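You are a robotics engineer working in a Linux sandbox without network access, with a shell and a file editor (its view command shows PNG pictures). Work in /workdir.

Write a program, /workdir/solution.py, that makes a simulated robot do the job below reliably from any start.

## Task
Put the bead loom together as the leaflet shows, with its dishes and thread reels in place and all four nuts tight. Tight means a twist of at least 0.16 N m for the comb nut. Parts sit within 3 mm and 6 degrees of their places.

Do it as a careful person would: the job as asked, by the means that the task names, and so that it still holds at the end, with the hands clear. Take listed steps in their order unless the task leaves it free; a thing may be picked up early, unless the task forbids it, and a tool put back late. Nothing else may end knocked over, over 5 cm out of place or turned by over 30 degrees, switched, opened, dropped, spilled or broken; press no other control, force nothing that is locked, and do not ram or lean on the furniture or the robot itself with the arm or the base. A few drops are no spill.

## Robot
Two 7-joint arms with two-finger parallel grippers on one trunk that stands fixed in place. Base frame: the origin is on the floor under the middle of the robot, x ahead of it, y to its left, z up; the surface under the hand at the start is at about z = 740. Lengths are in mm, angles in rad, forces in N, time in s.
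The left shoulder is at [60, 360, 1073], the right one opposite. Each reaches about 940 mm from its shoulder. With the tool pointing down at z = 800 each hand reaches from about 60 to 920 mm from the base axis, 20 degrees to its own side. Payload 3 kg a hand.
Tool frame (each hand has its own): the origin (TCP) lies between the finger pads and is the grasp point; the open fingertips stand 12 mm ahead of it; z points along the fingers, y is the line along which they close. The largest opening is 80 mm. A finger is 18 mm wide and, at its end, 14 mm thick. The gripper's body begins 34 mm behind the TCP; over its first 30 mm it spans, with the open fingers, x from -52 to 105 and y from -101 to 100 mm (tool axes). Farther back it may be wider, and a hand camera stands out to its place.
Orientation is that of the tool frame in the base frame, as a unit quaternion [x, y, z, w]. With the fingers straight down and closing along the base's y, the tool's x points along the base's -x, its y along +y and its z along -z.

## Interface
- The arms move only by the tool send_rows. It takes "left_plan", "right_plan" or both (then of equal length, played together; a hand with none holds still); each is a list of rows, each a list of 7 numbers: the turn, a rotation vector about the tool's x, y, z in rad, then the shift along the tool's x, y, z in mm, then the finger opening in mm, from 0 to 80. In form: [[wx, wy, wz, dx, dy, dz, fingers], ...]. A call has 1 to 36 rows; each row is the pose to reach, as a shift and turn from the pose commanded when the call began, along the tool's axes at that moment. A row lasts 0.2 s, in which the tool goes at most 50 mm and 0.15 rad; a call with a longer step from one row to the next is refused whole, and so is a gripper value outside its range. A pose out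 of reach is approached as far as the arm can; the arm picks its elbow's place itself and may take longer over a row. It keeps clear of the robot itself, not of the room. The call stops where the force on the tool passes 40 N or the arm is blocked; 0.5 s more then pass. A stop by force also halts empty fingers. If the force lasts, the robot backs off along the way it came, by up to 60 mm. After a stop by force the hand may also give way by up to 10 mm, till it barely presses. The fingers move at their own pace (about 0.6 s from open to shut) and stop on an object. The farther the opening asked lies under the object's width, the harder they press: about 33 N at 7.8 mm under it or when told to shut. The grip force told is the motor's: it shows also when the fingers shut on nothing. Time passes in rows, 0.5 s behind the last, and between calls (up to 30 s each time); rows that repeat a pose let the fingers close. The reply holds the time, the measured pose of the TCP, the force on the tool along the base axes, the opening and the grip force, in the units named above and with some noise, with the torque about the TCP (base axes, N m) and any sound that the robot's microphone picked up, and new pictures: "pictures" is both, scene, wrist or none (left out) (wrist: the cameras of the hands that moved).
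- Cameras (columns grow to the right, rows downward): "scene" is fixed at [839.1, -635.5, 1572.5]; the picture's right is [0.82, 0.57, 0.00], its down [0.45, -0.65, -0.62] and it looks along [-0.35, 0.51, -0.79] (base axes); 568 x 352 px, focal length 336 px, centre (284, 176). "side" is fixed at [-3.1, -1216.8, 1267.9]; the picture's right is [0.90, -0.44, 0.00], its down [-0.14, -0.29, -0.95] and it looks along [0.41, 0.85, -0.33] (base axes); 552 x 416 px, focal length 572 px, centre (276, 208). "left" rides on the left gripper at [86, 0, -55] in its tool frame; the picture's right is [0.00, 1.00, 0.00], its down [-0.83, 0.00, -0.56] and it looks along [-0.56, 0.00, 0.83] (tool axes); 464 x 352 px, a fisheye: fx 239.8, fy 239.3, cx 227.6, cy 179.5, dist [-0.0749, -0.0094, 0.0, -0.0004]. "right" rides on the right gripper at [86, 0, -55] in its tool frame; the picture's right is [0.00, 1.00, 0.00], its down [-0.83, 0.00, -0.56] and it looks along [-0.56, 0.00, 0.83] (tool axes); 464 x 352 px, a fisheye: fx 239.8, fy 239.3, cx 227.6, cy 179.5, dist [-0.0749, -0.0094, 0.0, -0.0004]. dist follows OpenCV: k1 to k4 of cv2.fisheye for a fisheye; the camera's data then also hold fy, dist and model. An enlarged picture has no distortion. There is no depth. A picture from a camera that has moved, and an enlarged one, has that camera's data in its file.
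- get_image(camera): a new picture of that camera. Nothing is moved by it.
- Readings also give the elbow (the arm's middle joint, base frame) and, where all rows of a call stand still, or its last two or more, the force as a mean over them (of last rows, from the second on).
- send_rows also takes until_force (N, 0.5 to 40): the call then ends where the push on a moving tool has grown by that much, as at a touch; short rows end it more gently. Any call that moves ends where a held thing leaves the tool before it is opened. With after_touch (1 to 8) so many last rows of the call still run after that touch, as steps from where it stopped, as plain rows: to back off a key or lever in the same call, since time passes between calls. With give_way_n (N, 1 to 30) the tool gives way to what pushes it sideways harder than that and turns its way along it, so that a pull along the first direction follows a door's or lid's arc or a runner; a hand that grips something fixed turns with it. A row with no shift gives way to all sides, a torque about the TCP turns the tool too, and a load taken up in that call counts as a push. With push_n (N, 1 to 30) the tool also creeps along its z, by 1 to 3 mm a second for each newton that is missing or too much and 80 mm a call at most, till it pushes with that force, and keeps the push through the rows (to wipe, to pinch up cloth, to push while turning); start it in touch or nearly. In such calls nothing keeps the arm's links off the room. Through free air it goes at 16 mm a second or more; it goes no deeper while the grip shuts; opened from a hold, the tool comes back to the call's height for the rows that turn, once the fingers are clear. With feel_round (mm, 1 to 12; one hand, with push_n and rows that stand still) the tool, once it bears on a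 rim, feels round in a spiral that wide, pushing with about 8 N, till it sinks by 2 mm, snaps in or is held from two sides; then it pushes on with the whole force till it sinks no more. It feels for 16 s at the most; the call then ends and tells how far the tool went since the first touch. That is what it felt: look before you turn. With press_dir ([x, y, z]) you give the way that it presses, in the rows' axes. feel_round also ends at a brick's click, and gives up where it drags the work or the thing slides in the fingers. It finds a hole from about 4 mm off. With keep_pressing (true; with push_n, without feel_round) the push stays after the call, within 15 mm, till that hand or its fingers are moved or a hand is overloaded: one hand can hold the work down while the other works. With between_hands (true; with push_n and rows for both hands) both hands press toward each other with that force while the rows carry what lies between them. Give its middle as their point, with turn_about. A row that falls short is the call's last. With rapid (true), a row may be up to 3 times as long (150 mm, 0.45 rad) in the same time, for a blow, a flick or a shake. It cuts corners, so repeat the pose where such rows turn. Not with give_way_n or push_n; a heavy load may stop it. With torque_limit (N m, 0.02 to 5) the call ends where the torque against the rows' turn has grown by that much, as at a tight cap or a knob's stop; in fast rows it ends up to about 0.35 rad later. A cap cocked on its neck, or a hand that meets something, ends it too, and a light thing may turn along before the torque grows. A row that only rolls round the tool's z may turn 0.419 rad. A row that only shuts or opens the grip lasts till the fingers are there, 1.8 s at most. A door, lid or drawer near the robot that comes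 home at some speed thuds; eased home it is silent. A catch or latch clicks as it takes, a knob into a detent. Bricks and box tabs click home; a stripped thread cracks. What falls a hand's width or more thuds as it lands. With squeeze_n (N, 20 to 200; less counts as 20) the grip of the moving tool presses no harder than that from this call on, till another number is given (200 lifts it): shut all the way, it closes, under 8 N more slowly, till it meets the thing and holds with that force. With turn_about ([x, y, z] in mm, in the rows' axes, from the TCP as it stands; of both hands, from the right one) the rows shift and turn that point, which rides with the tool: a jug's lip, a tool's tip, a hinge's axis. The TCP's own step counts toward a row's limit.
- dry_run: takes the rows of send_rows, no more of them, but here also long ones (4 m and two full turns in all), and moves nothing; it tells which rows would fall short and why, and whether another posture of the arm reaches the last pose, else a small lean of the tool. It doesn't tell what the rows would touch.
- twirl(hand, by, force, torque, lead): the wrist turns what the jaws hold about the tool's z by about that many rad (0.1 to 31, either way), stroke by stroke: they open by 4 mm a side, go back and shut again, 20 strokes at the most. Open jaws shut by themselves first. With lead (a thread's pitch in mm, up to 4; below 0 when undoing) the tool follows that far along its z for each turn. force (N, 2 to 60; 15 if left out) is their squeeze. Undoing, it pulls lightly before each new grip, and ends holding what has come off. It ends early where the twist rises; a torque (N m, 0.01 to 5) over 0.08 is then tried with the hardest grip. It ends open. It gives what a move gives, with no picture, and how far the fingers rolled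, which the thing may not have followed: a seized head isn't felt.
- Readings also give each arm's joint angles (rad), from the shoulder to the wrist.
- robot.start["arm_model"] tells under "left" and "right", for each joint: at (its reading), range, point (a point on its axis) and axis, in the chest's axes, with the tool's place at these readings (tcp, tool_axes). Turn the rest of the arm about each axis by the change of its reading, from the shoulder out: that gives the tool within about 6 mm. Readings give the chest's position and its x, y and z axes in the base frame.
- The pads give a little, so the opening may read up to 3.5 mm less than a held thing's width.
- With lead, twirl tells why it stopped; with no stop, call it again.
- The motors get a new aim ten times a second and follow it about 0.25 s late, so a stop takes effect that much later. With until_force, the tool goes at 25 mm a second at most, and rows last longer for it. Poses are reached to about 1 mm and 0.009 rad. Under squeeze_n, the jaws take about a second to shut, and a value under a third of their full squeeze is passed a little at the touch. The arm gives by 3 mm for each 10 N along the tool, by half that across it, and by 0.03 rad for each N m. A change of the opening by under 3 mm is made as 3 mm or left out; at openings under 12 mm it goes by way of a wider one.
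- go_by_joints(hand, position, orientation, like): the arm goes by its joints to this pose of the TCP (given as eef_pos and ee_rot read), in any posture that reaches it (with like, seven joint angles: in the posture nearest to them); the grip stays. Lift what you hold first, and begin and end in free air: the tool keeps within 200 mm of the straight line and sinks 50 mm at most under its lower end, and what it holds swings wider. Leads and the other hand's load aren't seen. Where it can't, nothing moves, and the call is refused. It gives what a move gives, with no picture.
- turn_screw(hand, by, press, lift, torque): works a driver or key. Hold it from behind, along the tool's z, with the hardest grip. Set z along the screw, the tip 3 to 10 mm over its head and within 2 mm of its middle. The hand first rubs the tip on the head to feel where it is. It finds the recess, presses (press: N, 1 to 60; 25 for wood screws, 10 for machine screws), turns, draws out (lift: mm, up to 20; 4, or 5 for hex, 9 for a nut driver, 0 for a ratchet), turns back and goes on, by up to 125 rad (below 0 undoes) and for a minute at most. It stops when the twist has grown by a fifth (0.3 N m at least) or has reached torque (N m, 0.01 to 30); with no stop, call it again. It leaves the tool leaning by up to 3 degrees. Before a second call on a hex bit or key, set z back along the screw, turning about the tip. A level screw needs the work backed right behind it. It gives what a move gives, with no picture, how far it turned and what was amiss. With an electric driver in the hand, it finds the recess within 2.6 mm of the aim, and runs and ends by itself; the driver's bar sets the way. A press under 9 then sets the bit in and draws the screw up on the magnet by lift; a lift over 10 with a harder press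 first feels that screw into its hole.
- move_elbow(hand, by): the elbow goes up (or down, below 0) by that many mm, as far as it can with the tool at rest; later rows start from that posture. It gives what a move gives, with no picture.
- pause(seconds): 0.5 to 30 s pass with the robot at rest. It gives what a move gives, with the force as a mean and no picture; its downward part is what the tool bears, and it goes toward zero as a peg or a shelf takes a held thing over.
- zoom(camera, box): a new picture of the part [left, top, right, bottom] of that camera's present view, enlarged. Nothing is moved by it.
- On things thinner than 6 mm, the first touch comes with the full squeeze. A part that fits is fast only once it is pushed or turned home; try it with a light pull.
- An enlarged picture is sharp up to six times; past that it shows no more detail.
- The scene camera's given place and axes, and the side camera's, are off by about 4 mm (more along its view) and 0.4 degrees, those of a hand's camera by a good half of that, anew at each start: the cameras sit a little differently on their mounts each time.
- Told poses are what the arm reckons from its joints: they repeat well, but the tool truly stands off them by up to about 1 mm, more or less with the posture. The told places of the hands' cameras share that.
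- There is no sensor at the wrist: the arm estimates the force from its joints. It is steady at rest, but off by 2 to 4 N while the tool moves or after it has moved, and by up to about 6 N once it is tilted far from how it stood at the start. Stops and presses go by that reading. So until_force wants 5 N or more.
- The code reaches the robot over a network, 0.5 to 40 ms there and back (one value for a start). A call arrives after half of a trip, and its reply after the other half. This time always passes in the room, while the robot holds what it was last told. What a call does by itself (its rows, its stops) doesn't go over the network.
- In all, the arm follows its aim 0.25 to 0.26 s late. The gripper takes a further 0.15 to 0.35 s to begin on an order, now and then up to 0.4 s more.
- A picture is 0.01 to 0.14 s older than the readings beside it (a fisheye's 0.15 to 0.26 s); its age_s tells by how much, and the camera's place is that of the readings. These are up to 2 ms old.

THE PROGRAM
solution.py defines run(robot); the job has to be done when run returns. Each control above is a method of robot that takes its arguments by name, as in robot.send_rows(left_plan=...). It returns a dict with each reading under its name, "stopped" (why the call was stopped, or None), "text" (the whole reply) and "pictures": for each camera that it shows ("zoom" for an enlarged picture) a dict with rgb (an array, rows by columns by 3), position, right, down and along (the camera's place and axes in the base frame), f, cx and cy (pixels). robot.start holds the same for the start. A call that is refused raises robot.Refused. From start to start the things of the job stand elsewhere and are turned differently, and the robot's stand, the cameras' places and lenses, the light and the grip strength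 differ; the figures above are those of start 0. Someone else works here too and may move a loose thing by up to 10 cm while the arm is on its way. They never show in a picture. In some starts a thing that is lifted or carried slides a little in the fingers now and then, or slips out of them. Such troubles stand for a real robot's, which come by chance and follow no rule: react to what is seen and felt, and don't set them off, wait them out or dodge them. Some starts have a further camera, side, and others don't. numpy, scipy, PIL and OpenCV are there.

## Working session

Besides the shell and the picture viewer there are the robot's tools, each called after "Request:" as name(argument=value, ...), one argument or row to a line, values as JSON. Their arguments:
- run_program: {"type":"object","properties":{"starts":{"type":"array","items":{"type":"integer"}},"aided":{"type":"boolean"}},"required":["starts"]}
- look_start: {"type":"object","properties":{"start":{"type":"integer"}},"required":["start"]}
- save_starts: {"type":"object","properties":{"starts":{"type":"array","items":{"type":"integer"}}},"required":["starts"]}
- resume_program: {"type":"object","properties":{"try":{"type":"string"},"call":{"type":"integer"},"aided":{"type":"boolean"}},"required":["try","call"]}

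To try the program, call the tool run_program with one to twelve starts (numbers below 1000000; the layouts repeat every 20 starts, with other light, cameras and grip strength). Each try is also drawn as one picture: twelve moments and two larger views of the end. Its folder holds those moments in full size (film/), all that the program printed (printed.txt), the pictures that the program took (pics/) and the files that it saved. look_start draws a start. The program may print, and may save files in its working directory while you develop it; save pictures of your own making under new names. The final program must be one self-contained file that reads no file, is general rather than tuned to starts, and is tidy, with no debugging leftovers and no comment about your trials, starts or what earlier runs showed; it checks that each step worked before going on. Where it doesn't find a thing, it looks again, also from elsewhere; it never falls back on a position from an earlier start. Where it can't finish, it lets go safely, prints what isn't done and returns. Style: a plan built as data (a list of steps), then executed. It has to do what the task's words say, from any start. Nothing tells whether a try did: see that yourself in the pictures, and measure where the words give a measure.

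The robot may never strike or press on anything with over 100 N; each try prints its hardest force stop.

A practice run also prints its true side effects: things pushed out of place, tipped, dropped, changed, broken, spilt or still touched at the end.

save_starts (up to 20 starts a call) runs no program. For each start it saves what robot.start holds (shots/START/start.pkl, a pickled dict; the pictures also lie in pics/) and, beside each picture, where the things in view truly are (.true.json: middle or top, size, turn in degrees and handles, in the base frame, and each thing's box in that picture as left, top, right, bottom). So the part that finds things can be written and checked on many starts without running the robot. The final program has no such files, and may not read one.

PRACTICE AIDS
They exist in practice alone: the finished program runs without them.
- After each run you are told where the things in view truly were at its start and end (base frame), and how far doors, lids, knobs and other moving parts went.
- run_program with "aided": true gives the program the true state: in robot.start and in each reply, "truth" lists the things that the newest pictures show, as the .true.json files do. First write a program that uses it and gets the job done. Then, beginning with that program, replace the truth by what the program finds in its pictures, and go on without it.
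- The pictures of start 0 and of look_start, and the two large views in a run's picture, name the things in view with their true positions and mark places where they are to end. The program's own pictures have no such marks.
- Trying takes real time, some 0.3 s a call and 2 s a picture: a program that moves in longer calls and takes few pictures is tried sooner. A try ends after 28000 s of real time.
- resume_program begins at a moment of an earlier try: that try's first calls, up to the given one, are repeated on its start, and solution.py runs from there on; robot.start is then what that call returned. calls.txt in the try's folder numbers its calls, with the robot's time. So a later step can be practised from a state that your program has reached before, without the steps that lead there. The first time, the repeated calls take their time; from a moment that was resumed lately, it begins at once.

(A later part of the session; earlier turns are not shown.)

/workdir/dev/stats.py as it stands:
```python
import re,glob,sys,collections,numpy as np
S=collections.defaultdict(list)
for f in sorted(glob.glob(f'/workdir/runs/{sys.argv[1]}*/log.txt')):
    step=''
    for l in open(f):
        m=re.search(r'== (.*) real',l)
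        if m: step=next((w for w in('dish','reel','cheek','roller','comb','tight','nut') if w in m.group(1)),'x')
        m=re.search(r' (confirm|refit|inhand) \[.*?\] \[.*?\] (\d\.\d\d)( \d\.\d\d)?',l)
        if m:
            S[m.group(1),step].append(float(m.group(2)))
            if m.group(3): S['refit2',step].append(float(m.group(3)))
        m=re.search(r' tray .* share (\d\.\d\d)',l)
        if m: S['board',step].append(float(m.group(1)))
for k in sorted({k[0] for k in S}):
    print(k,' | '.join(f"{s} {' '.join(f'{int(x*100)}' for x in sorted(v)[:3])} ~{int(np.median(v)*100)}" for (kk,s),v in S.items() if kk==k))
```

```bash
cd /workdir; cat /tmp/plan.txt | tail -10 | cut -c1-330 | grep -c FAIL; tail -3 /tmp/rest.txt | cut -c1-300; grep -c FAIL /tmp/rest.txt; grep -h twirl runs/017_start100/log.txt | cut -c1-420 | head -14; for s in 100 101 102 103 104 105 106 107 108 109; do echo $s $(grep -c "twirl" runs/017_start$s/log.txt) $(grep -c "rose to the torque" runs/017_start$s/log.txt); done; cat dev/tr.sh
```

```text
0
9 near right cheek -X at [-166.  -15.] r1.3(0,0)~3[0]r2.6(45,45)~1[0]r0.4(0,0) 66s
14 near right cheek -X at [-163.  -45.] r2.9(45,45)~1[0]r0.4(0,0) 24s
16 near right cheek -X at [-100.  -45.] l1.9(0,0)~3[0]r2.5(30,60)~1[0]r0.3(0,0) 35s
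0
  791.1 #589 v101     twirl {'hand': 'left', 'by': 25, 'force': 20, 'torque': 0.18, 'lead': 0.8}  {'fingers rolled': 18.675, 'strokes': 7}
  855.2 #591 v101     twirl {'hand': 'left', 'by': 25, 'force': 20, 'torque': 0.18, 'lead': 0.8}  {'fingers rolled': 15.708, 'strokes': 6}
  893.0 #593 v101     twirl {'hand': 'left', 'by': 25, 'force': 20, 'torque': 0.18, 'lead': 0.8} the twist at the wrist rose to the torque asked for {'fingers rolled': 4.014, 'strokes': 4}
  902.1 #595 v101     twirl {'hand': 'left', 'by': 1, 'force': 20, 'torque': 0.26, 'lead': 0.8}  {'fingers rolled': 0.995, 'strokes': 1}
 1016.5 #634 v108     twirl {'hand': 'right', 'by': 25, 'force': 20, 'torque': 0.18, 'lead': 0.8}  {'fingers rolled': 18.85, 'strokes': 7}
 1083.8 #640 v108     twirl {'hand': 'right', 'by': 25, 'force': 20, 'torque': 0.18, 'lead': 0.8}  {'fingers rolled': 15.708, 'strokes': 6}
 1123.2 #645 v108     twirl {'hand': 'right', 'by': 25, 'force': 20, 'torque': 0.18, 'lead': 0.8} the twist at the wrist rose to the torque asked for {'fingers rolled': 3.7, 'strokes': 4}
 1136.0 #651 v108     twirl {'hand': 'right', 'by': 1, 'force': 20, 'torque': 0.26, 'lead': 0.8}  {'fingers rolled': 0.995, 'strokes': 1}
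 1252.9 #697 v115     twirl {'hand': 'right', 'by': 25, 'force': 20, 'torque': 0.18, 'lead': 0.8}  {'fingers rolled': 18.85, 'strokes': 7}
 1317.2 #699 v115     twirl {'hand': 'right', 'by': 25, 'force': 20, 'torque': 0.18, 'lead': 0.8}  {'fingers rolled': 15.533, 'strokes': 6}
 1356.2 #702 v115     twirl {'hand': 'right', 'by': 25, 'force': 20, 'torque': 0.18, 'lead': 0.8} the twist at the wrist rose to the torque asked for {'fingers rolled': 4.014, 'strokes': 4}
 1368.9 #708 v115     twirl {'hand': 'right', 'by': 1, 'force': 20, 'torque': 0.26, 'lead': 0.8}  {'fingers rolled': 0.995, 'strokes': 1}
 1479.1 #745 v122     twirl {'hand': 'right', 'by': 25, 'force': 20, 'torque': 0.18, 'lead': 0.8}  {'fingers rolled': 18.85, 'strokes': 7}
 1543.0 #747 v122     twirl {'hand': 'right', 'by': 25, 'force': 20, 'torque': 0.18, 'lead': 0.8}  {'fingers rolled': 15.708, 'strokes': 6}
100 16 4
101 16 4
102 16 5
103 16 4
104 16 7
105 16 5
106 16 4
107 16 4
108 16 7
109 16 4
#!/bin/sh
# setbacks and oddities of runs: tr.sh 014
for d in /workdir/runs/$1*; do echo "## $d $(grep '== hands' $d/log.txt | sed 's/.*real/real/')"; grep -v -E ' v-?[0-9]+ (== |  (take|held|refit|inhand|tray|slide True|confirm|identify|set down|  elbow)|calibrated|leaflet)' $d/log.txt | cut -c1-${2:-170} | awk '{k=$0; sub(/^ *[0-9.]+ #[0-9]+ v[0-9]+/,"",k); if(k!=p) print; else n++; p=k} END{if(n) print "(+" n " repeats)"}'; done
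```

View /workdir/runs/017_start109/film.png

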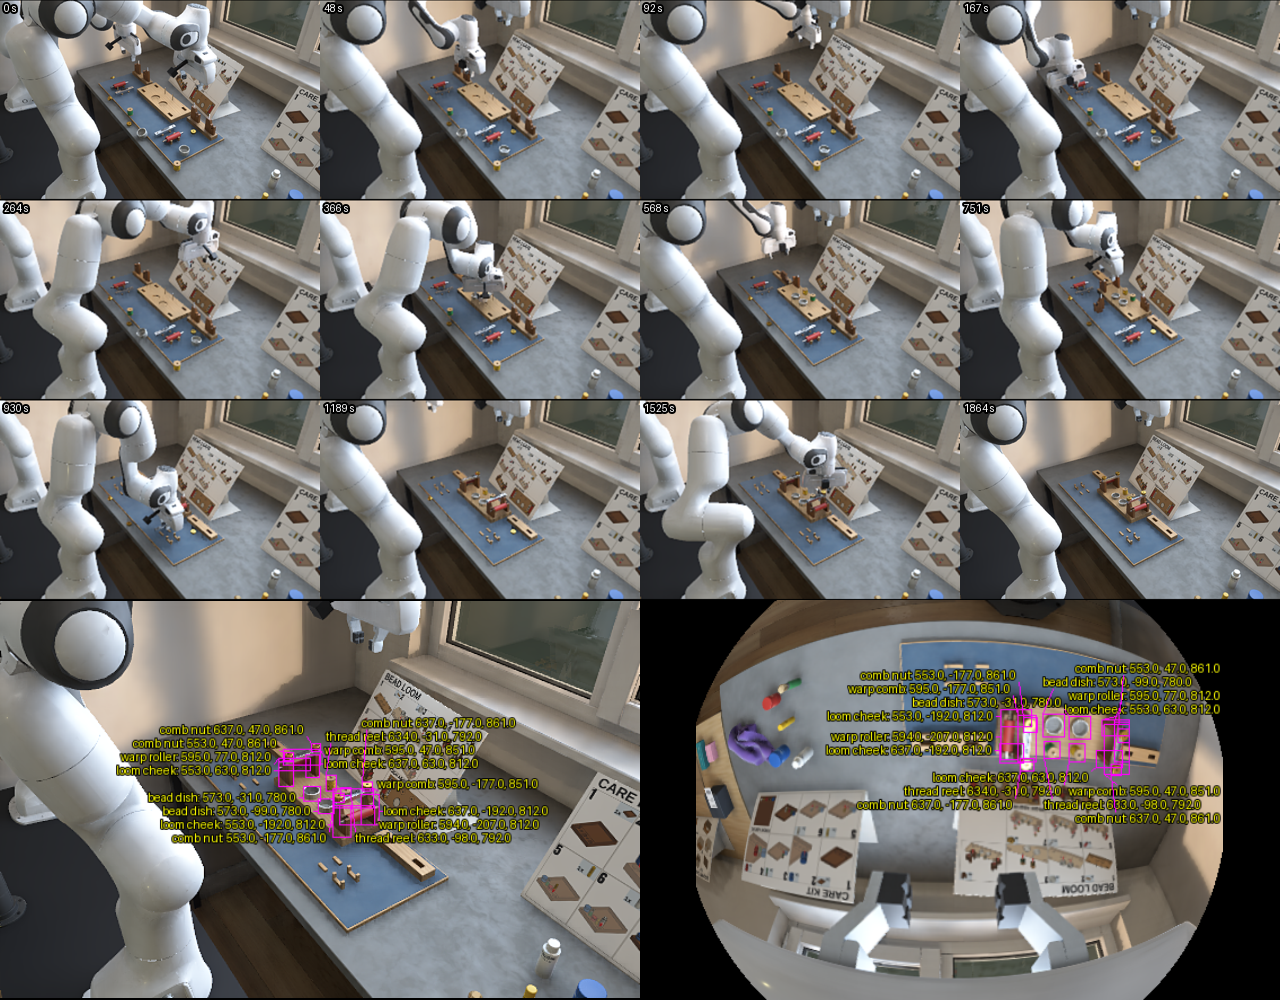

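```bash
cd /workdir; dev/tr.sh 017 200 | grep -v twirl; python dev/stats.py 017
```

```text
## /workdir/runs/017_start100 real 3056 cpu 95
 1600.6 #765 v123 The loom is put together.
## /workdir/runs/017_start101 real 3042 cpu 118
 1683.5 #849 v137 The loom is put together.
## /workdir/runs/017_start102 real 3049 cpu 95
  401.4 #314 v58   slide False [ 0.37  0.15 14.93] F [0.4 0.2 0. ] calls 7
  401.4 #314 v58 far left cheek: the loom cheek did not go in
 1615.8 #766 v124 The loom is put together.
## /workdir/runs/017_start103 real 2957 cpu 111
  317.4 #248 v47 yellow reel on the left pin: the yellow reel has to be looked for
 1408.5 #761 v122 near right nut on its stud: the comb nut has to be looked for
 1647.0 #830 v131 The loom is put together.
## /workdir/runs/017_start104 real 3200 cpu 108
  530.1 #412 v74   slide False [ 0.16  0.34 14.57] F [ 0.5  0.5 -1.7] calls 5
  530.1 #412 v74 near right cheek: the loom cheek did not go in
  550.4 #427 v76     send_rows {'push_n': 8, 'feel_round': 2, 'press_dir': [-0.025463310230329946, -0.002756358326582454, 0.9996719573544559]} stopped in row 3 (right hand): it sank and bears again, o
 1428.1 #729 v120 near right nut on its stud: the comb nut has to be looked for
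 1685.3 #794 v130 The loom is put together.
## /workdir/runs/017_start105 real 3218 cpu 106
  417.2 #317 v57 nuts out of the loom's way: the comb nut has to be looked for
 1669.0 #800 v127 The loom is put together.
## /workdir/runs/017_start106 real 3098 cpu 108
 1611.5 #795 v133 The loom is put together.
## /workdir/runs/017_start107 real 3007 cpu 100
 1589.8 #745 v122 The loom is put together.
## /workdir/runs/017_start108 real 2996 cpu 96
  897.1 #606 v103     send_rows {} stopped in row 4 (right hand): the held thing left the tool; the commanded pose is now the measured one {}
  897.1 #606 v103 near left nut on its stud: the right arm did not get where it should: stopped in row 4 (right hand): the held thing left the tool; the commanded pose is now the measured one
 1614.5 #782 v126 The loom is put together.
## /workdir/runs/017_start109 real 3373 cpu 189
  515.0 #398 v75     send_rows {} stopped in row 6 (left hand): the held thing left the tool; the commanded pose is now the measured one {}
  515.0 #398 v75 near left cheek: the left arm did not get where it should: stopped in row 6 (left hand): the held thing left the tool; the commanded pose is now the measured one
  681.4 #505 v93 near right cheek: the loom cheek has to be looked for
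 1864.4 #935 v152 The loom is put together.
(+1 repeats)
board dish 77 77 78 ~83 | reel 63 66 71 ~78 | cheek 60 60 63 ~72 | roller 74 75 77 ~78 | comb 64 66 68 ~74 | nut 64 65 66 ~73 | tight 62 65 66 ~74
confirm dish 87 89 89 ~91 | reel 76 79 84 ~87 | cheek 80 81 81 ~85 | roller 71 76 79 ~84 | comb 80 81 82 ~85 | nut 70 70 72 ~79 | tight 69 71 72 ~78
inhand dish 70 72 72 ~78 | reel 76 77 80 ~87 | cheek 72 73 76 ~83 | roller 68 70 71 ~73 | comb 75 79 79 ~82 | nut 73 75 77 ~81
refit dish 78 80 83 ~88 | reel 74 79 82 ~85 | cheek 70 73 74 ~83 | roller 66 68 68 ~77 | comb 71 79 80 ~84 | nut 67 72 73 ~79
refit2 dish 81 82 84 ~89 | reel 70 81 84 ~88 | cheek 73 75 77 ~83 | roller 71 73 73 ~78 | comb 70 79 80 ~84 | nut 62 70 70 ~77
```

```bash
cd /workdir; ls runs/017_start109 runs/017_start109/film | head -40; cat runs/017_start109/printed.txt | tail -5; sed -n '/== near left cheek/,/== far right cheek/p' runs/017_start109/log.txt | cut -c1-200; sed -n '/== near right cheek/,/== left roller/p' runs/017_start109/log.txt | cut -c1-200; sed -n '/== far left cheek/,/== near left/p' runs/017_start102/log.txt | cut -c1-200;  sed -n '/== near right cheek/,/== left roller/p' runs/017_start104/log.txt | cut -c1-200
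```

```text
runs/017_start109:
calls.txt
film
film.png
log.txt
out.pkl
pics
printed.txt
solution.py

runs/017_start109/film:
00_0s.png
01_48s.png
02_92s.png
03_167s.png
04_264s.png
05_366s.png
06_568s.png
07_751s.png
08_930s.png
09_1189s.png
10_1525s.png
11_1864s.png
3 setbacks;  1864.4 #935 v152 The loom is put together.
  496.5 #380 v73 == near left cheek real 805 cpu 100
  496.5 #380 v73   take loom cheek left cost 0.46 lean 0 yaw -90 [629.28 250.16 772.  ]
  503.5 #388 v75   refit [0.33 0.06 0.02] [-0.01  0.02  0.11] 0.78 0.77 
  513.3 #396 v75   held 12.0 [10.33 -0.   60.  ]
  515.0 #398 v75     send_rows {} stopped in row 6 (left hand): the held thing left the tool; the commanded pose is now the measured one {}
  515.0 #398 v75 near left cheek: the left arm did not get where it should: stopped in row 6 (left hand): the held thing left the tool; the commanded pose is now the measured one
  525.1 #407 v77   identify [575.13 116.42 764.  ] loom cheek 0.46 [608.1  157.87 810.01] tilt 90 
  543.7 #419 v80   identify [625.39 193.04 784.  ] loom cheek 0.55 [616.67 173.52 789.39] tilt 90 
  555.5 #423 v81   identify [615.55 137.53 786.98] loom cheek 0.71 [615.96 173.63 796.37] tilt 90 
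  555.5 #423 v81   take loom cheek right cost 1.04 lean 0 yaw -90 [ 631.15 -279.83  772.  ]
  579.4 #434 v83   refit [-0.97 -0.05 -0.13] [-0.01 -0.01 -0.17] 0.84 0.84 
  589.3 #442 v83   held 12.0 [-11.     0.    59.15]
  597.6 #446 v84   inhand [-0.03  0.03 -0.12] [-0.01  0.09  0.01] 0.84 
  599.2 #448 v85   tray [-0.54 -0.02 -0.12] [-0.01  0.   -0.04] z 739.8 share 0.72
  604.6 #450 v85   slide True [-0.34  0.34  0.3 ] F [1.9 0.2 0.7] calls 2
  608.5 #454 v86   confirm [-0.22  0.61 -0.38] [ 0.06  0.08 -0.59] 0.91 
  608.5 #454 v86 == far right cheek real 950 cpu 133
  637.9 #480 v91 == near right cheek real 988 cpu 135
  637.9 #480 v91   take loom cheek left cost 3.88 lean 22 yaw -0 [615.96 173.63 796.37]
  654.7 #491 v93   refit [-0.28 -0.11  0.65] [-0.    0.06 -0.46] 0.70 0.75 
  665.0 #499 v93   held 47.1 [10.42 24.   32.79]
  681.4 #505 v93   set down [472.97 -97.45 760.42] tilt 90
  681.4 #505 v93 near right cheek: the loom cheek has to be looked for
  696.4 #516 v95   identify [453.03 -67.38 764.  ] loom cheek 0.82 [473.83 -96.32 757.51] tilt 90 
  696.4 #516 v95   take loom cheek right cost 2.68 lean 45 yaw 120 [473.83 -96.32 757.51]
  717.3 #524 v97   refit [-0.31 -0.29  0.14] [ 0.01 -0.   -0.19] 0.83 0.85 
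  727.6 #532 v97   held 54.4 [23.16 -2.5  38.19]
  741.9 #537 v97   set down [456.28 -65.21 767.77] tilt 0
  741.9 #537 v97 near right cheek: the loom cheek has to be looked for
  745.4 #538 v97     elbow right [224.9, -361.2, 1355.1]
  754.0 #546 v99   identify [453.98 -65.16 764.  ] loom cheek 0.82 [457.19 -65.48 768.01] tilt 1 
  754.0 #546 v99   take loom cheek right cost 0.41 lean 1 yaw 0 [457.19 -65.48 768.01]
  765.1 #554 v101   refit [-0.49  0.03 -0.5 ] [-0.15  0.77 -0.56] 0.83 0.84 
  774.7 #562 v101   held 12.0 [10.54 -0.   60.15]
  779.3 #566 v102   inhand [-0.33  0.12 -0.07] [-0.01  0.05  0.08] 0.85 
  780.9 #568 v103   tray [ 0.01 -0.33  0.35] [-0.  -0.  -0.1] z 740.0 share 0.70
  788.1 #572 v103   slide True [-0.21  0.42 -0.59] F [-0.6  1.3  1.9] calls 4
  791.9 #576 v104   confirm [ 0.1   0.4  -0.72] [-0.    0.15  0.01] 0.87 
  791.9 #576 v104 == left roller real 1170 cpu 165
  367.8 #285 v54 == far left cheek real 569 cpu 60
  367.8 #285 v54   take loom cheek left cost 0.25 lean 0 yaw -90 [580.6  149.98 772.  ]
  378.2 #293 v56   refit [-0.57  0.48  1.02] [-0.01 -0.04 -0.34] 0.73 0.73 
  388.2 #301 v56   held 11.2 [11.41  0.   60.31]
  391.3 #305 v57   inhand [-0.07  0.01  0.32] [-0.07 -0.02  0.05] 0.73 
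  393.0 #307 v58   tray [-0.43 -0.31 -0.19] [ 0.01 -0.01 -0.01] z 739.9 share 0.77
  401.4 #314 v58   slide False [ 0.37  0.15 14.93] F [0.4 0.2 0. ] calls 7
  401.4 #314 v58 far left cheek: the loom cheek did not go in
  406.1 #319 v59   inhand [-0.24  0.01  0.19] [ 0.02 -0.04 -0.01] 0.81 
  407.8 #321 v60   tray [ 0.14 -0.06 -0.01] [-0.    0.   -0.01] z 739.8 share 0.76
  413.2 #323 v60   slide True [-0.03  0.01  0.56] F [1.1 0.4 0.8] calls 2
  416.9 #327 v61   confirm [ 0.23 -0.85 -0.72] [-0.38 -0.07 -0.06] 0.85 
  416.9 #327 v61 == near left cheek real 643 cpu 64
  503.2 #385 v70 == near right cheek real 758 cpu 74
  503.2 #385 v70   take loom cheek right cost 0.53 lean 0 yaw 90 [ 530.56 -380.28  772.  ]
  509.5 #393 v72   refit [-0.16  0.85  0.72] [ 0.01  0.03 -0.39] 0.76 0.81 
  519.3 #401 v72   held 12.2 [11.11 -0.   59.07]
  522.3 #405 v73   inhand [-2.64  0.23  1.48] [-0.04 -1.05  0.13] 0.82 
  523.9 #407 v74   tray [-0.08 -0.34 -0.3 ] [ 0.01 -0.   -0.01] z 740.2 share 0.64
  530.1 #412 v74   slide False [ 0.16  0.34 14.57] F [ 0.5  0.5 -1.7] calls 5
  530.1 #412 v74 near right cheek: the loom cheek did not go in
  534.8 #417 v75   inhand [-0.01  0.06 -0.02] [-0.09 -0.01  0.08] 0.82 
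  536.4 #419 v76   tray [ 0.03 -0.16  0.25] [-0.01  0.   -0.01] z 740.5 share 0.70
  550.4 #427 v76     send_rows {'push_n': 8, 'feel_round': 2, 'press_dir': [-0.025463310230329946, -0.002756358326582454, 0.9996719573544559]} stopped in row 3 (right hand): it sank and bears again, o
  550.4 #427 v76   slide True [-1.02  2.89 -0.86] F [ 0.4 -0.6 -0.6] calls 8
  554.1 #431 v77   confirm [-0.43  0.98 -0.98] [ 0.12  0.24 -0.55] 0.84 
  554.1 #431 v77 == left roller real 848 cpu 77
```

Request:
run_program(
  starts=[110,111,112,113,114,115,116,117,118,119],
)

```text
start 110: the program ran to its end; ended at 1696 s after 793 calls; force stops 0; side effects: none; picture: runs/018_start110/film.png
truly, at the start (base frame, mm): loom cheek middle [530.0, 202.0, 808.0], turned -90.0 degrees; loom cheek middle [530.0, 302.0, 808.0], turned -90.0 degrees; loom cheek middle [530.0, -232.0, 808.0], turned 90.0 degrees; loom cheek middle [530.0, -332.0, 808.0], turned 90.0 degrees; warp roller middle [375.0, 240.0, 772.0], turned 90.0 degrees; warp comb middle [375.0, 180.0, 768.0], turned -90.0 degrees; bead dish middle [413.0, 320.0, 763.0], turned 83.0 degrees; thread reel middle [373.0, 90.0, 768.0], turned -95.0 degrees; warp roller middle [375.0, -270.0, 772.0], turned 90.0 degrees; warp comb middle [375.0, -210.0, 768.0], turned -90.0 degrees; bead dish middle [463.0, -338.0, 763.0], turned 128.0 degrees; thread reel middle [468.0, 316.0, 768.0], turned 119.0 degrees; comb nut middle [274.0, 179.0, 747.0], turned -96.0 degrees; comb nut middle [471.0, 212.0, 759.0], turned -68.0 degrees; comb nut middle [584.0, -295.0, 751.0], turned 179.0 degrees; comb nut middle [327.0, -415.0, 747.0], turned 75.0 degrees
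truly, at the end (base frame, mm): loom cheek middle [537.0, 113.0, 812.0], turned -91.0 degrees; loom cheek middle [453.0, 113.0, 812.0], turned -91.0 degrees; loom cheek middle [537.0, -143.0, 812.0], turned 89.0 degrees; loom cheek middle [453.0, -142.0, 812.0], turned 89.0 degrees; warp roller middle [495.0, 127.0, 812.0], turned 90.0 degrees; warp comb middle [495.0, 97.0, 851.0], turned -89.0 degrees; bead dish middle [473.0, 19.0, 780.0], turned -21.0 degrees; thread reel middle [533.0, 20.0, 792.0], turned -171.0 degrees; warp roller middle [495.0, -157.0, 812.0], turned -90.0 degrees; warp comb middle [495.0, -127.0, 851.0], turned -89.0 degrees; bead dish middle [473.0, -49.0, 780.0], turned 22.0 degrees; thread reel middle [533.0, -48.0, 792.0], turned 104.0 degrees; comb nut middle [453.0, 97.0, 861.0], turned 164.0 degrees; comb nut middle [537.0, 97.0, 861.0], turned -108.0 degrees; comb nut middle [453.0, -127.0, 861.0], turned -72.0 degrees; comb nut middle [537.0, -127.0, 861.0], turned 46.0 degrees
1 setbacks;  1696.1 #793 v130 The loom is put together.

start 111: the program ran to its end; ended at 1730 s after 866 calls; force stops 0; side effects: none; picture: runs/018_start111/film.png
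truly, at the start (base frame, mm): loom cheek middle [630.0, 153.0, 808.0], turned -90.0 degrees; loom cheek middle [630.0, 253.0, 808.0], turned -90.0 degrees; loom cheek middle [630.0, -282.0, 808.0], turned 90.0 degrees; loom cheek middle [630.0, -382.0, 808.0], turned 90.0 degrees; warp roller middle [475.0, 190.0, 772.0], turned 90.0 degrees; warp comb middle [475.0, 130.0, 768.0], turned -90.0 degrees; bead dish middle [683.0, 193.0, 760.0], turned -15.0 degrees; thread reel middle [372.0, -132.0, 753.0], turned 94.0 degrees; warp roller middle [475.0, -320.0, 772.0], turned 90.0 degrees; warp comb middle [475.0, -260.0, 768.0], turned -90.0 degrees; bead dish middle [369.0, -2.0, 751.0], turned 88.0 degrees; thread reel middle [389.0, 342.0, 756.0], turned -166.0 degrees; comb nut middle [645.0, 330.0, 747.0], turned -144.0 degrees; comb nut middle [579.0, 220.0, 759.0], turned 112.0 degrees; comb nut middle [579.0, -268.0, 759.0], turned 52.0 degrees; comb nut middle [381.0, -177.0, 751.0], turned 85.0 degrees
truly, at the end (base frame, mm): loom cheek middle [637.0, 63.0, 812.0], turned -90.0 degrees; loom cheek middle [553.0, 63.0, 812.0], turned -91.0 degrees; loom cheek middle [637.0, -192.0, 812.0], turned 89.0 degrees; loom cheek middle [553.0, -192.0, 812.0], turned 89.0 degrees; warp roller middle [595.0, 77.0, 812.0], turned -90.0 degrees; warp comb middle [595.0, 47.0, 851.0], turned -90.0 degrees; bead dish middle [573.0, -98.0, 780.0], turned -6.0 degrees; thread reel middle [633.0, -31.0, 792.0], turned 66.0 degrees; warp roller middle [595.0, -207.0, 812.0], turned 90.0 degrees; warp comb middle [595.0, -177.0, 851.0], turned -89.0 degrees; bead dish middle [573.0, -31.0, 780.0], turned -32.0 degrees; thread reel middle [633.0, -99.0, 792.0],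 turned 146.0 degrees; comb nut middle [553.0, 47.0, 861.0], turned -141.0 degrees; comb nut middle [637.0, 47.0, 861.0], turned 23.0 degrees; comb nut middle [637.0, -177.0, 861.0], turned -4.0 degrees; comb nut middle [553.0, -177.0, 861.0], turned -152.0 degrees
2 setbacks;  1730.1 #866 v141 The loom is put together.

start 112: the program ran to its end; ended at 2162 s after 1263 calls; force stops 0; side effects: none; picture: runs/018_start112/film.png
truly, at the start (base frame, mm): loom cheek middle [680.0, 252.0, 808.0], turned -90.0 degrees; loom cheek middle [680.0, 352.0, 808.0], turned -90.0 degrees; loom cheek middle [680.0, -182.0, 808.0], turned 90.0 degrees; loom cheek middle [680.0, -282.0, 808.0], turned 90.0 degrees; warp roller middle [525.0, 290.0, 772.0], turned 90.0 degrees; warp comb middle [525.0, 230.0, 768.0], turned -90.0 degrees; bead dish middle [483.0, -24.0, 763.0], turned 105.0 degrees; thread reel middle [429.0, 112.0, 756.0], turned -60.0 degrees; warp roller middle [525.0, -220.0, 772.0], turned 90.0 degrees; warp comb middle [525.0, -160.0, 768.0], turned -90.0 degrees; bead dish middle [545.0, 158.0, 763.0], turned 93.0 degrees; thread reel middle [645.0, 432.0, 753.0], turned 179.0 degrees; comb nut middle [737.0, 205.0, 747.0], turned 53.0 degrees; comb nut middle [425.0, 374.0, 747.0], turned -21.0 degrees; comb nut middle [460.0, -89.0, 759.0], turned 32.0 degrees; comb nut middle [721.0, -217.0, 759.0], turned -120.0 degrees
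truly, at the end (base frame, mm): loom cheek middle [687.0, 163.0, 812.0], turned -90.0 degrees; loom cheek middle [603.0, 162.0, 812.0], turned -91.0 degrees; loom cheek middle [687.0, -93.0, 812.0], turned 89.0 degrees; loom cheek middle [603.0, -93.0, 812.0], turned 89.0 degrees; warp roller middle [645.0, 177.0, 812.0], turned -90.0 degrees; warp comb middle [645.0, 147.0, 851.0], turned -89.0 degrees; bead dish middle [624.0, 1.0, 780.0], turned 134.0 degrees; thread reel middle [684.0, 69.0, 792.0], turned -15.0 degrees; warp roller middle [645.0, -107.0, 812.0], turned 90.0 degrees; warp comb middle [646.0, -78.0, 851.0], turned -90.0 degrees; bead dish middle [624.0, 69.0, 780.0], turned 44.0 degrees; thread reel middle [684.0, 1.0, 792.0], turned -41.0 degrees; comb nut middle [687.0, 147.0, 861.0], turned -34.0 degrees; comb nut middle [603.0, -77.0, 861.0], turned -122.0 degrees; comb nut middle [603.0, 147.0, 861.0], turned 103.0 degrees; comb nut middle [687.0, -77.0, 861.0], turned 3.0 degrees
4 setbacks;  2162.3 #1263 v223 The loom is put together.

start 113: the program ran to its end; ended at 1608 s after 760 calls; force stops 0; side effects: none; picture: runs/018_start113/film.png
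truly, at the start (base frame, mm): loom cheek middle [530.0, 253.0, 808.0], turned -90.0 degrees; loom cheek middle [530.0, 353.0, 808.0], turned -90.0 degrees; loom cheek middle [530.0, -182.0, 808.0], turned 90.0 degrees; loom cheek middle [530.0, -282.0, 808.0], turned 90.0 degrees; warp roller middle [375.0, 290.0, 772.0], turned 90.0 degrees; warp comb middle [375.0, 230.0, 768.0], turned -90.0 degrees; bead dish middle [272.0, 125.0, 751.0], turned 115.0 degrees; thread reel middle [330.0, -384.0, 756.0], turned 123.0 degrees; warp roller middle [375.0, -220.0, 772.0], turned 90.0 degrees; warp comb middle [375.0, -160.0, 768.0], turned -90.0 degrees; bead dish middle [272.0, -9.0, 751.0], turned -69.0 degrees; thread reel middle [444.0, 396.0, 768.0], turned -157.0 degrees; comb nut middle [429.0, 452.0, 747.0], turned 167.0 degrees; comb nut middle [260.0, 272.0, 747.0], turned 49.0 degrees; comb nut middle [259.0, -203.0, 747.0], turned -55.0 degrees; comb nut middle [265.0, -301.0, 747.0], turned 78.0 degrees
truly, at the end (base frame, mm): loom cheek middle [537.0, 163.0, 812.0], turned -90.0 degrees; loom cheek middle [453.0, 162.0, 812.0], turned -91.0 degrees; loom cheek middle [537.0, -93.0, 812.0], turned 89.0 degrees; loom cheek middle [453.0, -92.0, 812.0], turned 89.0 degrees; warp roller middle [495.0, 177.0, 812.0], turned 90.0 degrees; warp comb middle [495.0, 147.0, 851.0], turned -90.0 degrees; bead dish middle [473.0, 70.0, 780.0], turned 54.0 degrees; thread reel middle [532.0, 69.0, 792.0], turned 162.0 degrees; warp roller middle [495.0, -107.0, 812.0], turned -90.0 degrees; warp comb middle [495.0, -77.0, 851.0], turned 90.0 degrees; bead dish middle [473.0, 2.0, 780.0], turned -10.0 degrees; thread reel middle [533.0, 1.0, 792.0], turned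 -173.0 degrees; comb nut middle [453.0, 147.0, 861.0], turned 109.0 degrees; comb nut middle [537.0, 147.0, 861.0], turned -39.0 degrees; comb nut middle [537.0, -77.0, 861.0], turned 65.0 degrees; comb nut middle [453.0, -77.0, 861.0], turned 152.0 degrees
0 setbacks;  1607.9 #760 v122 The loom is put together.

start 114: the program ran to its end; ended at 554 s after 493 calls; force stops 0; side effects: none; picture: runs/018_start114/film.png
truly, at the start (base frame, mm): loom cheek middle [630.0, 152.0, 808.0], turned -90.0 degrees; loom cheek middle [630.0, 252.0, 808.0], turned -90.0 degrees; loom cheek middle [630.0, -282.0, 808.0], turned 90.0 degrees; loom cheek middle [630.0, -382.0, 808.0], turned 90.0 degrees; warp roller middle [475.0, 190.0, 772.0], turned 90.0 degrees; warp comb middle [475.0, 130.0, 768.0], turned -90.0 degrees; bead dish middle [439.0, 292.0, 763.0], turned 64.0 degrees; thread reel middle [362.0, -36.0, 756.0], turned -163.0 degrees; warp roller middle [475.0, -320.0, 772.0], turned 90.0 degrees; warp comb middle [475.0, -260.0, 768.0], turned -90.0 degrees; bead dish middle [448.0, -138.0, 763.0], turned 88.0 degrees; thread reel middle [447.0, -218.0, 768.0], turned -171.0 degrees; comb nut middle [365.0, 293.0, 747.0], turned -110.0 degrees; comb nut middle [381.0, 126.0, 747.0], turned 156.0 degrees; comb nut middle [436.0, -414.0, 759.0], turned 75.0 degrees; comb nut middle [365.0, -218.0, 747.0], turned -4.0 degrees
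truly, at the end (base frame, mm): loom cheek middle [630.0, 152.0, 808.0], turned -90.0 degrees; loom cheek middle [630.0, 252.0, 808.0], turned -90.0 degrees; loom cheek middle [630.0, -282.0, 808.0], turned 90.0 degrees; loom cheek middle [630.0, -382.0, 808.0], turned 90.0 degrees; warp roller middle [475.0, 190.0, 772.0], turned 90.0 degrees; warp comb middle [475.0, 130.0, 768.0], turned -90.0 degrees; bead dish middle [439.0, 292.0, 763.0], turned 64.0 degrees; thread reel middle [362.0, -36.0, 756.0], turned -163.0 degrees; warp roller middle [475.0, -320.0, 772.0], turned 90.0 degrees; warp comb middle [475.0, -260.0, 768.0], turned -90.0 degrees; bead dish middle [448.0, -138.0, 763.0], turned 88.0 degrees; thread reel middle [447.0, -218.0, 768.0], turned -171.0 degrees; comb nut middle [365.0, 293.0, 747.0], turned -110.0 degrees; comb nut middle [381.0, 126.0, 747.0], turned 156.0 degrees; comb nut middle [436.0, -414.0, 759.0], turned 75.0 degrees; comb nut middle [365.0, -218.0, 747.0], turned -4.0 degrees
0 setbacks;   554.3 #493 v105 Not done: find the loose parts; left dish; right dish; yellow reel on the left pin; green re

start 115: the program ran to its end; ended at 1696 s after 840 calls; force stops 0; side effects: none; picture: runs/018_start115/film.png
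truly, at the start (base frame, mm): loom cheek middle [580.0, 203.0, 808.0], turned -90.0 degrees; loom cheek middle [580.0, 303.0, 808.0], turned -90.0 degrees; loom cheek middle [580.0, -232.0, 808.0], turned 90.0 degrees; loom cheek middle [580.0, -332.0, 808.0], turned 90.0 degrees; warp roller middle [425.0, 240.0, 772.0], turned 90.0 degrees; warp comb middle [425.0, 180.0, 768.0], turned -90.0 degrees; bead dish middle [349.0, 122.0, 763.0], turned -74.0 degrees; thread reel middle [419.0, -404.0, 756.0], turned 77.0 degrees; warp roller middle [425.0, -270.0, 772.0], turned 90.0 degrees; warp comb middle [425.0, -210.0, 768.0], turned -90.0 degrees; bead dish middle [635.0, -260.0, 759.0], turned 86.0 degrees; thread reel middle [327.0, -68.0, 756.0], turned 10.0 degrees; comb nut middle [542.0, 295.0, 759.0], turned 59.0 degrees; comb nut middle [546.0, 224.0, 759.0], turned -152.0 degrees; comb nut middle [575.0, -431.0, 747.0], turned 69.0 degrees; comb nut middle [334.0, -374.0, 751.0], turned -89.0 degrees
truly, at the end (base frame, mm): loom cheek middle [587.0, 113.0, 812.0], turned -90.0 degrees; loom cheek middle [503.0, 113.0, 812.0], turned -91.0 degrees; loom cheek middle [587.0, -142.0, 812.0], turned 89.0 degrees; loom cheek middle [503.0, -142.0, 812.0], turned 89.0 degrees; warp roller middle [545.0, 127.0, 812.0], turned 90.0 degrees; warp comb middle [545.0, 97.0, 851.0], turned -89.0 degrees; bead dish middle [523.0, 19.0, 780.0], turned -119.0 degrees; thread reel middle [584.0, 19.0, 792.0], turned 65.0 degrees; warp roller middle [545.0, -157.0, 812.0], turned 90.0 degrees; warp comb middle [545.0, -127.0, 851.0], turned -89.0 degrees; bead dish middle [523.0, -48.0, 780.0], turned 146.0 degrees; thread reel middle [583.0, -49.0, 792.0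], turned 76.0 degrees; comb nut middle [503.0, 97.0, 861.0], turned -29.0 degrees; comb nut middle [587.0, 97.0, 861.0], turned 76.0 degrees; comb nut middle [587.0, -127.0, 861.0], turned 42.0 degrees; comb nut middle [503.0, -127.0, 861.0], turned 22.0 degrees
3 setbacks;  1696.1 #840 v131 The loom is put together.

start 116: the program ran to its end; ended at 1639 s after 846 calls; force stops 0; side effects: none; picture: runs/018_start116/film.png
truly, at the start (base frame, mm): loom cheek middle [680.0, 302.0, 808.0], turned -90.0 degrees; loom cheek middle [680.0, 402.0, 808.0], turned -90.0 degrees; loom cheek middle [680.0, -132.0, 808.0], turned 90.0 degrees; loom cheek middle [680.0, -232.0, 808.0], turned 90.0 degrees; warp roller middle [525.0, 340.0, 772.0], turned 90.0 degrees; warp comb middle [525.0, 280.0, 768.0], turned -90.0 degrees; bead dish middle [430.0, -150.0, 758.0], turned 179.0 degrees; thread reel middle [634.0, -234.0, 768.0], turned 80.0 degrees; warp roller middle [525.0, -170.0, 772.0], turned 90.0 degrees; warp comb middle [525.0, -110.0, 768.0], turned -90.0 degrees; bead dish middle [453.0, -7.0, 763.0], turned 162.0 degrees; thread reel middle [453.0, 225.0, 768.0], turned -13.0 degrees; comb nut middle [453.0, 108.0, 759.0], turned -81.0 degrees; comb nut middle [435.0, 292.0, 750.0], turned -110.0 degrees; comb nut middle [749.0, -208.0, 747.0], turned 57.0 degrees; comb nut middle [433.0, -309.0, 747.0], turned -133.0 degrees
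truly, at the end (base frame, mm): loom cheek middle [687.0, 213.0, 812.0], turned -91.0 degrees; loom cheek middle [604.0, 212.0, 812.0], turned -91.0 degrees; loom cheek middle [687.0, -42.0, 812.0], turned 90.0 degrees; loom cheek middle [603.0, -42.0, 812.0], turned 89.0 degrees; warp roller middle [646.0, 227.0, 812.0], turned 90.0 degrees; warp comb middle [646.0, 197.0, 851.0], turned -89.0 degrees; bead dish middle [624.0, 51.0, 780.0], turned -59.0 degrees; thread reel middle [683.0, 120.0, 792.0], turned 94.0 degrees; warp roller middle [646.0, -57.0, 812.0], turned 90.0 degrees; warp comb middle [645.0, -27.0, 851.0], turned -90.0 degrees; bead dish middle [623.0, 119.0, 780.0], turned 130.0 degrees; thread reel middle [683.0, 51.0, 792.0], turned 16.0 degrees; comb nut middle [687.0, 197.0, 861.0], turned -80.0 degrees; comb nut middle [603.0, -27.0, 861.0], turned 114.0 degrees; comb nut middle [687.0, -27.0, 861.0], turned 104.0 degrees; comb nut middle [603.0, 197.0, 861.0], turned -9.0 degrees
2 setbacks;  1639.4 #846 v136 The loom is put together.

start 117: the program ran to its end; ended at 1677 s after 842 calls; force stops 0; side effects: none; picture: runs/018_start117/film.png
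truly, at the start (base frame, mm): loom cheek middle [630.0, 303.0, 808.0], turned -90.0 degrees; loom cheek middle [630.0, 403.0, 808.0], turned -90.0 degrees; loom cheek middle [630.0, -132.0, 808.0], turned 90.0 degrees; loom cheek middle [630.0, -232.0, 808.0], turned 90.0 degrees; warp roller middle [475.0, 340.0, 772.0], turned 90.0 degrees; warp comb middle [475.0, 280.0, 768.0], turned -90.0 degrees; bead dish middle [369.0, -177.0, 751.0], turned -155.0 degrees; thread reel middle [690.0, 182.0, 756.0], turned -97.0 degrees; warp roller middle [475.0, -170.0, 772.0], turned 90.0 degrees; warp comb middle [475.0, -110.0, 768.0], turned -90.0 degrees; bead dish middle [373.0, -47.0, 757.0], turned -6.0 degrees; thread reel middle [429.0, 485.0, 756.0], turned 44.0 degrees; comb nut middle [564.0, 299.0, 759.0], turned 13.0 degrees; comb nut middle [382.0, 480.0, 747.0], turned -106.0 degrees; comb nut middle [475.0, -300.0, 747.0], turned -36.0 degrees; comb nut middle [689.0, -224.0, 747.0], turned -17.0 degrees
truly, at the end (base frame, mm): loom cheek middle [637.0, 213.0, 812.0], turned -91.0 degrees; loom cheek middle [553.0, 213.0, 812.0], turned -91.0 degrees; loom cheek middle [637.0, -42.0, 812.0], turned 90.0 degrees; loom cheek middle [553.0, -42.0, 812.0], turned 89.0 degrees; warp roller middle [595.0, 227.0, 812.0], turned -89.0 degrees; warp comb middle [595.0, 197.0, 851.0], turned -89.0 degrees; bead dish middle [573.0, 51.0, 780.0], turned -35.0 degrees; thread reel middle [633.0, 120.0, 792.0], turned -128.0 degrees; warp roller middle [595.0, -56.0, 812.0], turned 90.0 degrees; warp comb middle [595.0, -27.0, 851.0], turned -89.0 degrees; bead dish middle [573.0, 119.0, 780.0], turned 113.0 degrees; thread reel middle [632.0, 51.0, 792.0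], turned 44.0 degrees; comb nut middle [637.0, 197.0, 861.0], turned 78.0 degrees; comb nut middle [553.0, 197.0, 861.0], turned -84.0 degrees; comb nut middle [553.0, -27.0, 861.0], turned -108.0 degrees; comb nut middle [637.0, -27.0, 861.0], turned 47.0 degrees
4 setbacks;  1677.1 #842 v133 The loom is put together.

start 118: the program ran to its end; ended at 1705 s after 832 calls; force stops 0; side effects: none; picture: runs/018_start118/film.png
truly, at the start (base frame, mm): loom cheek middle [530.0, 152.0, 808.0], turned -90.0 degrees; loom cheek middle [530.0, 252.0, 808.0], turned -90.0 degrees; loom cheek middle [530.0, -282.0, 808.0], turned 90.0 degrees; loom cheek middle [530.0, -382.0, 808.0], turned 90.0 degrees; warp roller middle [375.0, 190.0, 772.0], turned 90.0 degrees; warp comb middle [375.0, 130.0, 768.0], turned -90.0 degrees; bead dish middle [363.0, -138.0, 763.0], turned -173.0 degrees; thread reel middle [488.0, -297.0, 768.0], turned 114.0 degrees; warp roller middle [375.0, -320.0, 772.0], turned 90.0 degrees; warp comb middle [375.0, -260.0, 768.0], turned -90.0 degrees; bead dish middle [382.0, 49.0, 763.0], turned 55.0 degrees; thread reel middle [329.0, 338.0, 753.0], turned -170.0 degrees; comb nut middle [514.0, 333.0, 747.0], turned 139.0 degrees; comb nut middle [470.0, 260.0, 759.0], turned -50.0 degrees; comb nut middle [488.0, -359.0, 759.0], turned 60.0 degrees; comb nut middle [281.0, -225.0, 747.0], turned 60.0 degrees
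truly, at the end (base frame, mm): loom cheek middle [537.0, 63.0, 812.0], turned -90.0 degrees; loom cheek middle [453.0, 62.0, 812.0], turned -91.0 degrees; loom cheek middle [537.0, -193.0, 812.0], turned 89.0 degrees; loom cheek middle [453.0, -193.0, 812.0], turned 89.0 degrees; warp roller middle [495.0, 77.0, 812.0], turned 91.0 degrees; warp comb middle [495.0, 47.0, 851.0], turned 91.0 degrees; bead dish middle [474.0, -99.0, 780.0], turned 173.0 degrees; thread reel middle [534.0, -32.0, 792.0], turned -37.0 degrees; warp roller middle [495.0, -207.0, 812.0], turned 89.0 degrees; warp comb middle [495.0, -178.0, 851.0], turned -90.0 degrees; bead dish middle [473.0, -31.0, 780.0], turned -19.0 degrees; thread reel middle [534.0, -100.0, 792.0], turned -102.0 degrees; comb nut middle [453.0, 47.0, 861.0], turned 139.0 degrees; comb nut middle [537.0, 47.0, 861.0], turned -65.0 degrees; comb nut middle [537.0, -177.0, 861.0], turned 60.0 degrees; comb nut middle [453.0, -177.0, 861.0], turned 121.0 degrees
2 setbacks;  1705.2 #832 v128 The loom is put together.

start 119: the program ran to its end; ended at 1655 s after 784 calls; force stops 0; side effects: none; picture: runs/018_start119/film.png
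truly, at the start (base frame, mm): loom cheek middle [580.0, 253.0, 808.0], turned -90.0 degrees; loom cheek middle [580.0, 353.0, 808.0], turned -90.0 degrees; loom cheek middle [580.0, -182.0, 808.0], turned 90.0 degrees; loom cheek middle [580.0, -282.0, 808.0], turned 90.0 degrees; warp roller middle [425.0, 290.0, 772.0], turned 90.0 degrees; warp comb middle [425.0, 230.0, 768.0], turned -90.0 degrees; bead dish middle [531.0, 282.0, 763.0], turned -33.0 degrees; thread reel middle [351.0, -262.0, 768.0], turned -156.0 degrees; warp roller middle [425.0, -220.0, 772.0], turned 90.0 degrees; warp comb middle [425.0, -160.0, 768.0], turned -90.0 degrees; bead dish middle [529.0, -258.0, 763.0], turned -148.0 degrees; thread reel middle [355.0, 72.0, 768.0], turned -113.0 degrees; comb nut middle [322.0, 275.0, 747.0], turned -3.0 degrees; comb nut middle [309.0, 210.0, 747.0], turned 23.0 degrees; comb nut middle [422.0, -319.0, 759.0], turned 44.0 degrees; comb nut middle [679.0, -254.0, 747.0], turned -143.0 degrees
truly, at the end (base frame, mm): loom cheek middle [587.0, 163.0, 812.0], turned -91.0 degrees; loom cheek middle [503.0, 162.0, 812.0], turned -91.0 degrees; loom cheek middle [587.0, -92.0, 812.0], turned 90.0 degrees; loom cheek middle [503.0, -92.0, 812.0], turned 89.0 degrees; warp roller middle [545.0, 177.0, 812.0], turned -90.0 degrees; warp comb middle [545.0, 147.0, 851.0], turned -89.0 degrees; bead dish middle [523.0, 70.0, 780.0], turned 86.0 degrees; thread reel middle [583.0, 70.0, 792.0], turned -84.0 degrees; warp roller middle [546.0, -107.0, 812.0], turned 90.0 degrees; warp comb middle [545.0, -77.0, 851.0], turned -89.0 degrees; bead dish middle [523.0, 1.0, 780.0], turned 92.0 degrees; thread reel middle [583.0, 1.0, 792.0],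 turned 172.0 degrees; comb nut middle [503.0, 147.0, 861.0], turned -47.0 degrees; comb nut middle [587.0, 147.0, 861.0], turned -66.0 degrees; comb nut middle [503.0, -77.0, 861.0], turned 137.0 degrees; comb nut middle [587.0, -77.0, 861.0], turned -158.0 degrees
0 setbacks;  1654.8 #784 v123 The loom is put together.
```

```bash
cd /workdir; grep -v "elbow" runs/018_start114/log.txt | cut -c1-170 | head -70; cat dev/t_m.py | head -30
```

```text
    0.0 #0 v-1 == find the board real 0 cpu 2
   23.7 #25 v5 calibrated right [-0.65  0.91  0.76] [-0.11  0.01  0.06] [595.25 -65.21 740.  ]
   48.8 #46 v10 calibrated left [-1.75 -0.6   5.98] [-0.11 -0.05  0.12] [595.   -65.22 740.  ]
   48.8 #46 v10 == find the loose parts real 45 cpu 5
   87.4 #85 v18 leaflet [135.35  48.39   0.  ] [ 0.   -0.   -5.79]
  103.9 #96 v20   identify [ 453.   -139.22  764.  ] bead dish 0.80 [ 447.7  -138.14  762.95] tilt 0 
  116.8 #104 v22   identify [ 445.   -219.22  764.  ] green reel 0.80 [ 446.86 -218.06  767.82] tilt 180 
  130.4 #112 v24   identify [369.   -39.22 752.  ] yellow reel 0.81 [362.11 -36.05 755.87] tilt 1 
  148.0 #123 v26   identify [433.   284.78 764.  ] bead dish 0.88 [438.81 291.89 762.98] tilt 0 
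  163.1 #134 v28   identify [ 433.   -415.22  764.  ] comb nut 0.49 [ 420.58 -419.11  761.01] tilt 132 
  171.2 #142 v30   identify [ 369.   -219.22  752.  ] comb nut 0.82 [ 365.21 -218.01  746.58] tilt 0 
  185.0 #153 v32   identify [377.   124.78 752.  ] comb nut 0.85 [380.76 125.84 747.2 ] tilt 0 
  197.6 #161 v34   identify [369.   292.78 752.  ] comb nut 0.75 [365.15 293.15 747.31] tilt 0 
  253.0 #210 v44   identify [ 437.   -415.22  764.  ] comb nut 0.46 [ 422.44 -419.96  754.72] tilt 180 
  297.3 #256 v54   identify [565.   -35.22 788.  ] comb nut 0.36 [568.83 -39.78 786.95] tilt 137 
  305.3 #264 v56   identify [573.   -95.22 788.  ] comb nut 0.42 [581.75 -98.96 787.04] tilt 59 
  319.1 #275 v58   identify [557.    60.78 788.  ] comb nut 0.40 [551.83  62.92 778.43] tilt 81 
  332.9 #286 v60   identify [581.   -15.22 788.  ] comb nut 0.35 [568.56 -38.08 788.17] tilt 137 
  342.3 #294 v62   identify [ 437.   -415.22  764.  ] comb nut 0.48 [ 423.19 -419.07  757.94] tilt 132 
  350.9 #302 v64   identify [ 557.   -191.22  788.  ] comb nut 0.46 [ 547.82 -188.6   777.75] tilt 47 
  393.9 #348 v74   identify [ 433.   -415.22  764.  ] comb nut 0.49 [ 421.8  -419.23  756.87] tilt 164 
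  441.8 #394 v84   identify [ 433.   -415.22  764.  ] comb nut 0.50 [ 428.25 -417.25  748.39] tilt 180 
  448.6 #398 v85   identify [ 428.25 -417.25  748.39] comb nut 0.56 [ 428.29 -417.17  747.75] tilt 180 
  495.8 #444 v95   identify [565.   -35.22 788.  ] comb nut 0.32 [568.18 -40.08 787.64] tilt 144 
  504.0 #452 v97   identify [561.   -95.22 788.  ] comb nut 0.40 [ 572.95 -111.61  775.58] tilt 90 
  512.0 #460 v99   identify [581.   -19.22 788.  ] comb nut 0.36 [562.84 -33.67 788.68] tilt 46 
  526.0 #471 v101   identify [557.    60.78 788.  ] comb nut 0.39 [552.93  62.97 778.22] tilt 90 
  539.9 #482 v103   identify [ 589.   -111.22  788.  ] comb nut 0.00 [ 577.17 -112.23  774.44] tilt 90 
  548.5 #490 v105   identify [ 437.   -411.22  764.  ] comb nut 0.47 [ 426.44 -419.36  749.33] tilt 162 
  548.5 #490 v105 == hands clear real 625 cpu 108
  554.3 #493 v105 Not done: find the loose parts; left dish; right dish; yellow reel on the left pin; green reel on the right pin; nuts out of the loom's way; far left ch
"""t_m.py run:view[r] ... montage across runs"""
from load import *; import sol
ims=[]; size=int(os.environ.get('S',300)); C={}
for a in sys.argv[1:]:
    run,n=a.split(':'); D=C.setdefault(run,None) or pickle.load(open(f'runs/{run}/out.pkl','rb')); C[run]=D
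    raw=n.endswith('r'); n=int(n.rstrip('r')); E=[e for e in D['events'] if n in e[1]]
    ims.append(draw(unpack(D['views'][n]),[] if raw or not E else [(getattr(sol,k),f) for k,f in E[-1][2]],a[4:],size))
mont(ims,min(len(ims),int(os.environ.get('C',4))))
```

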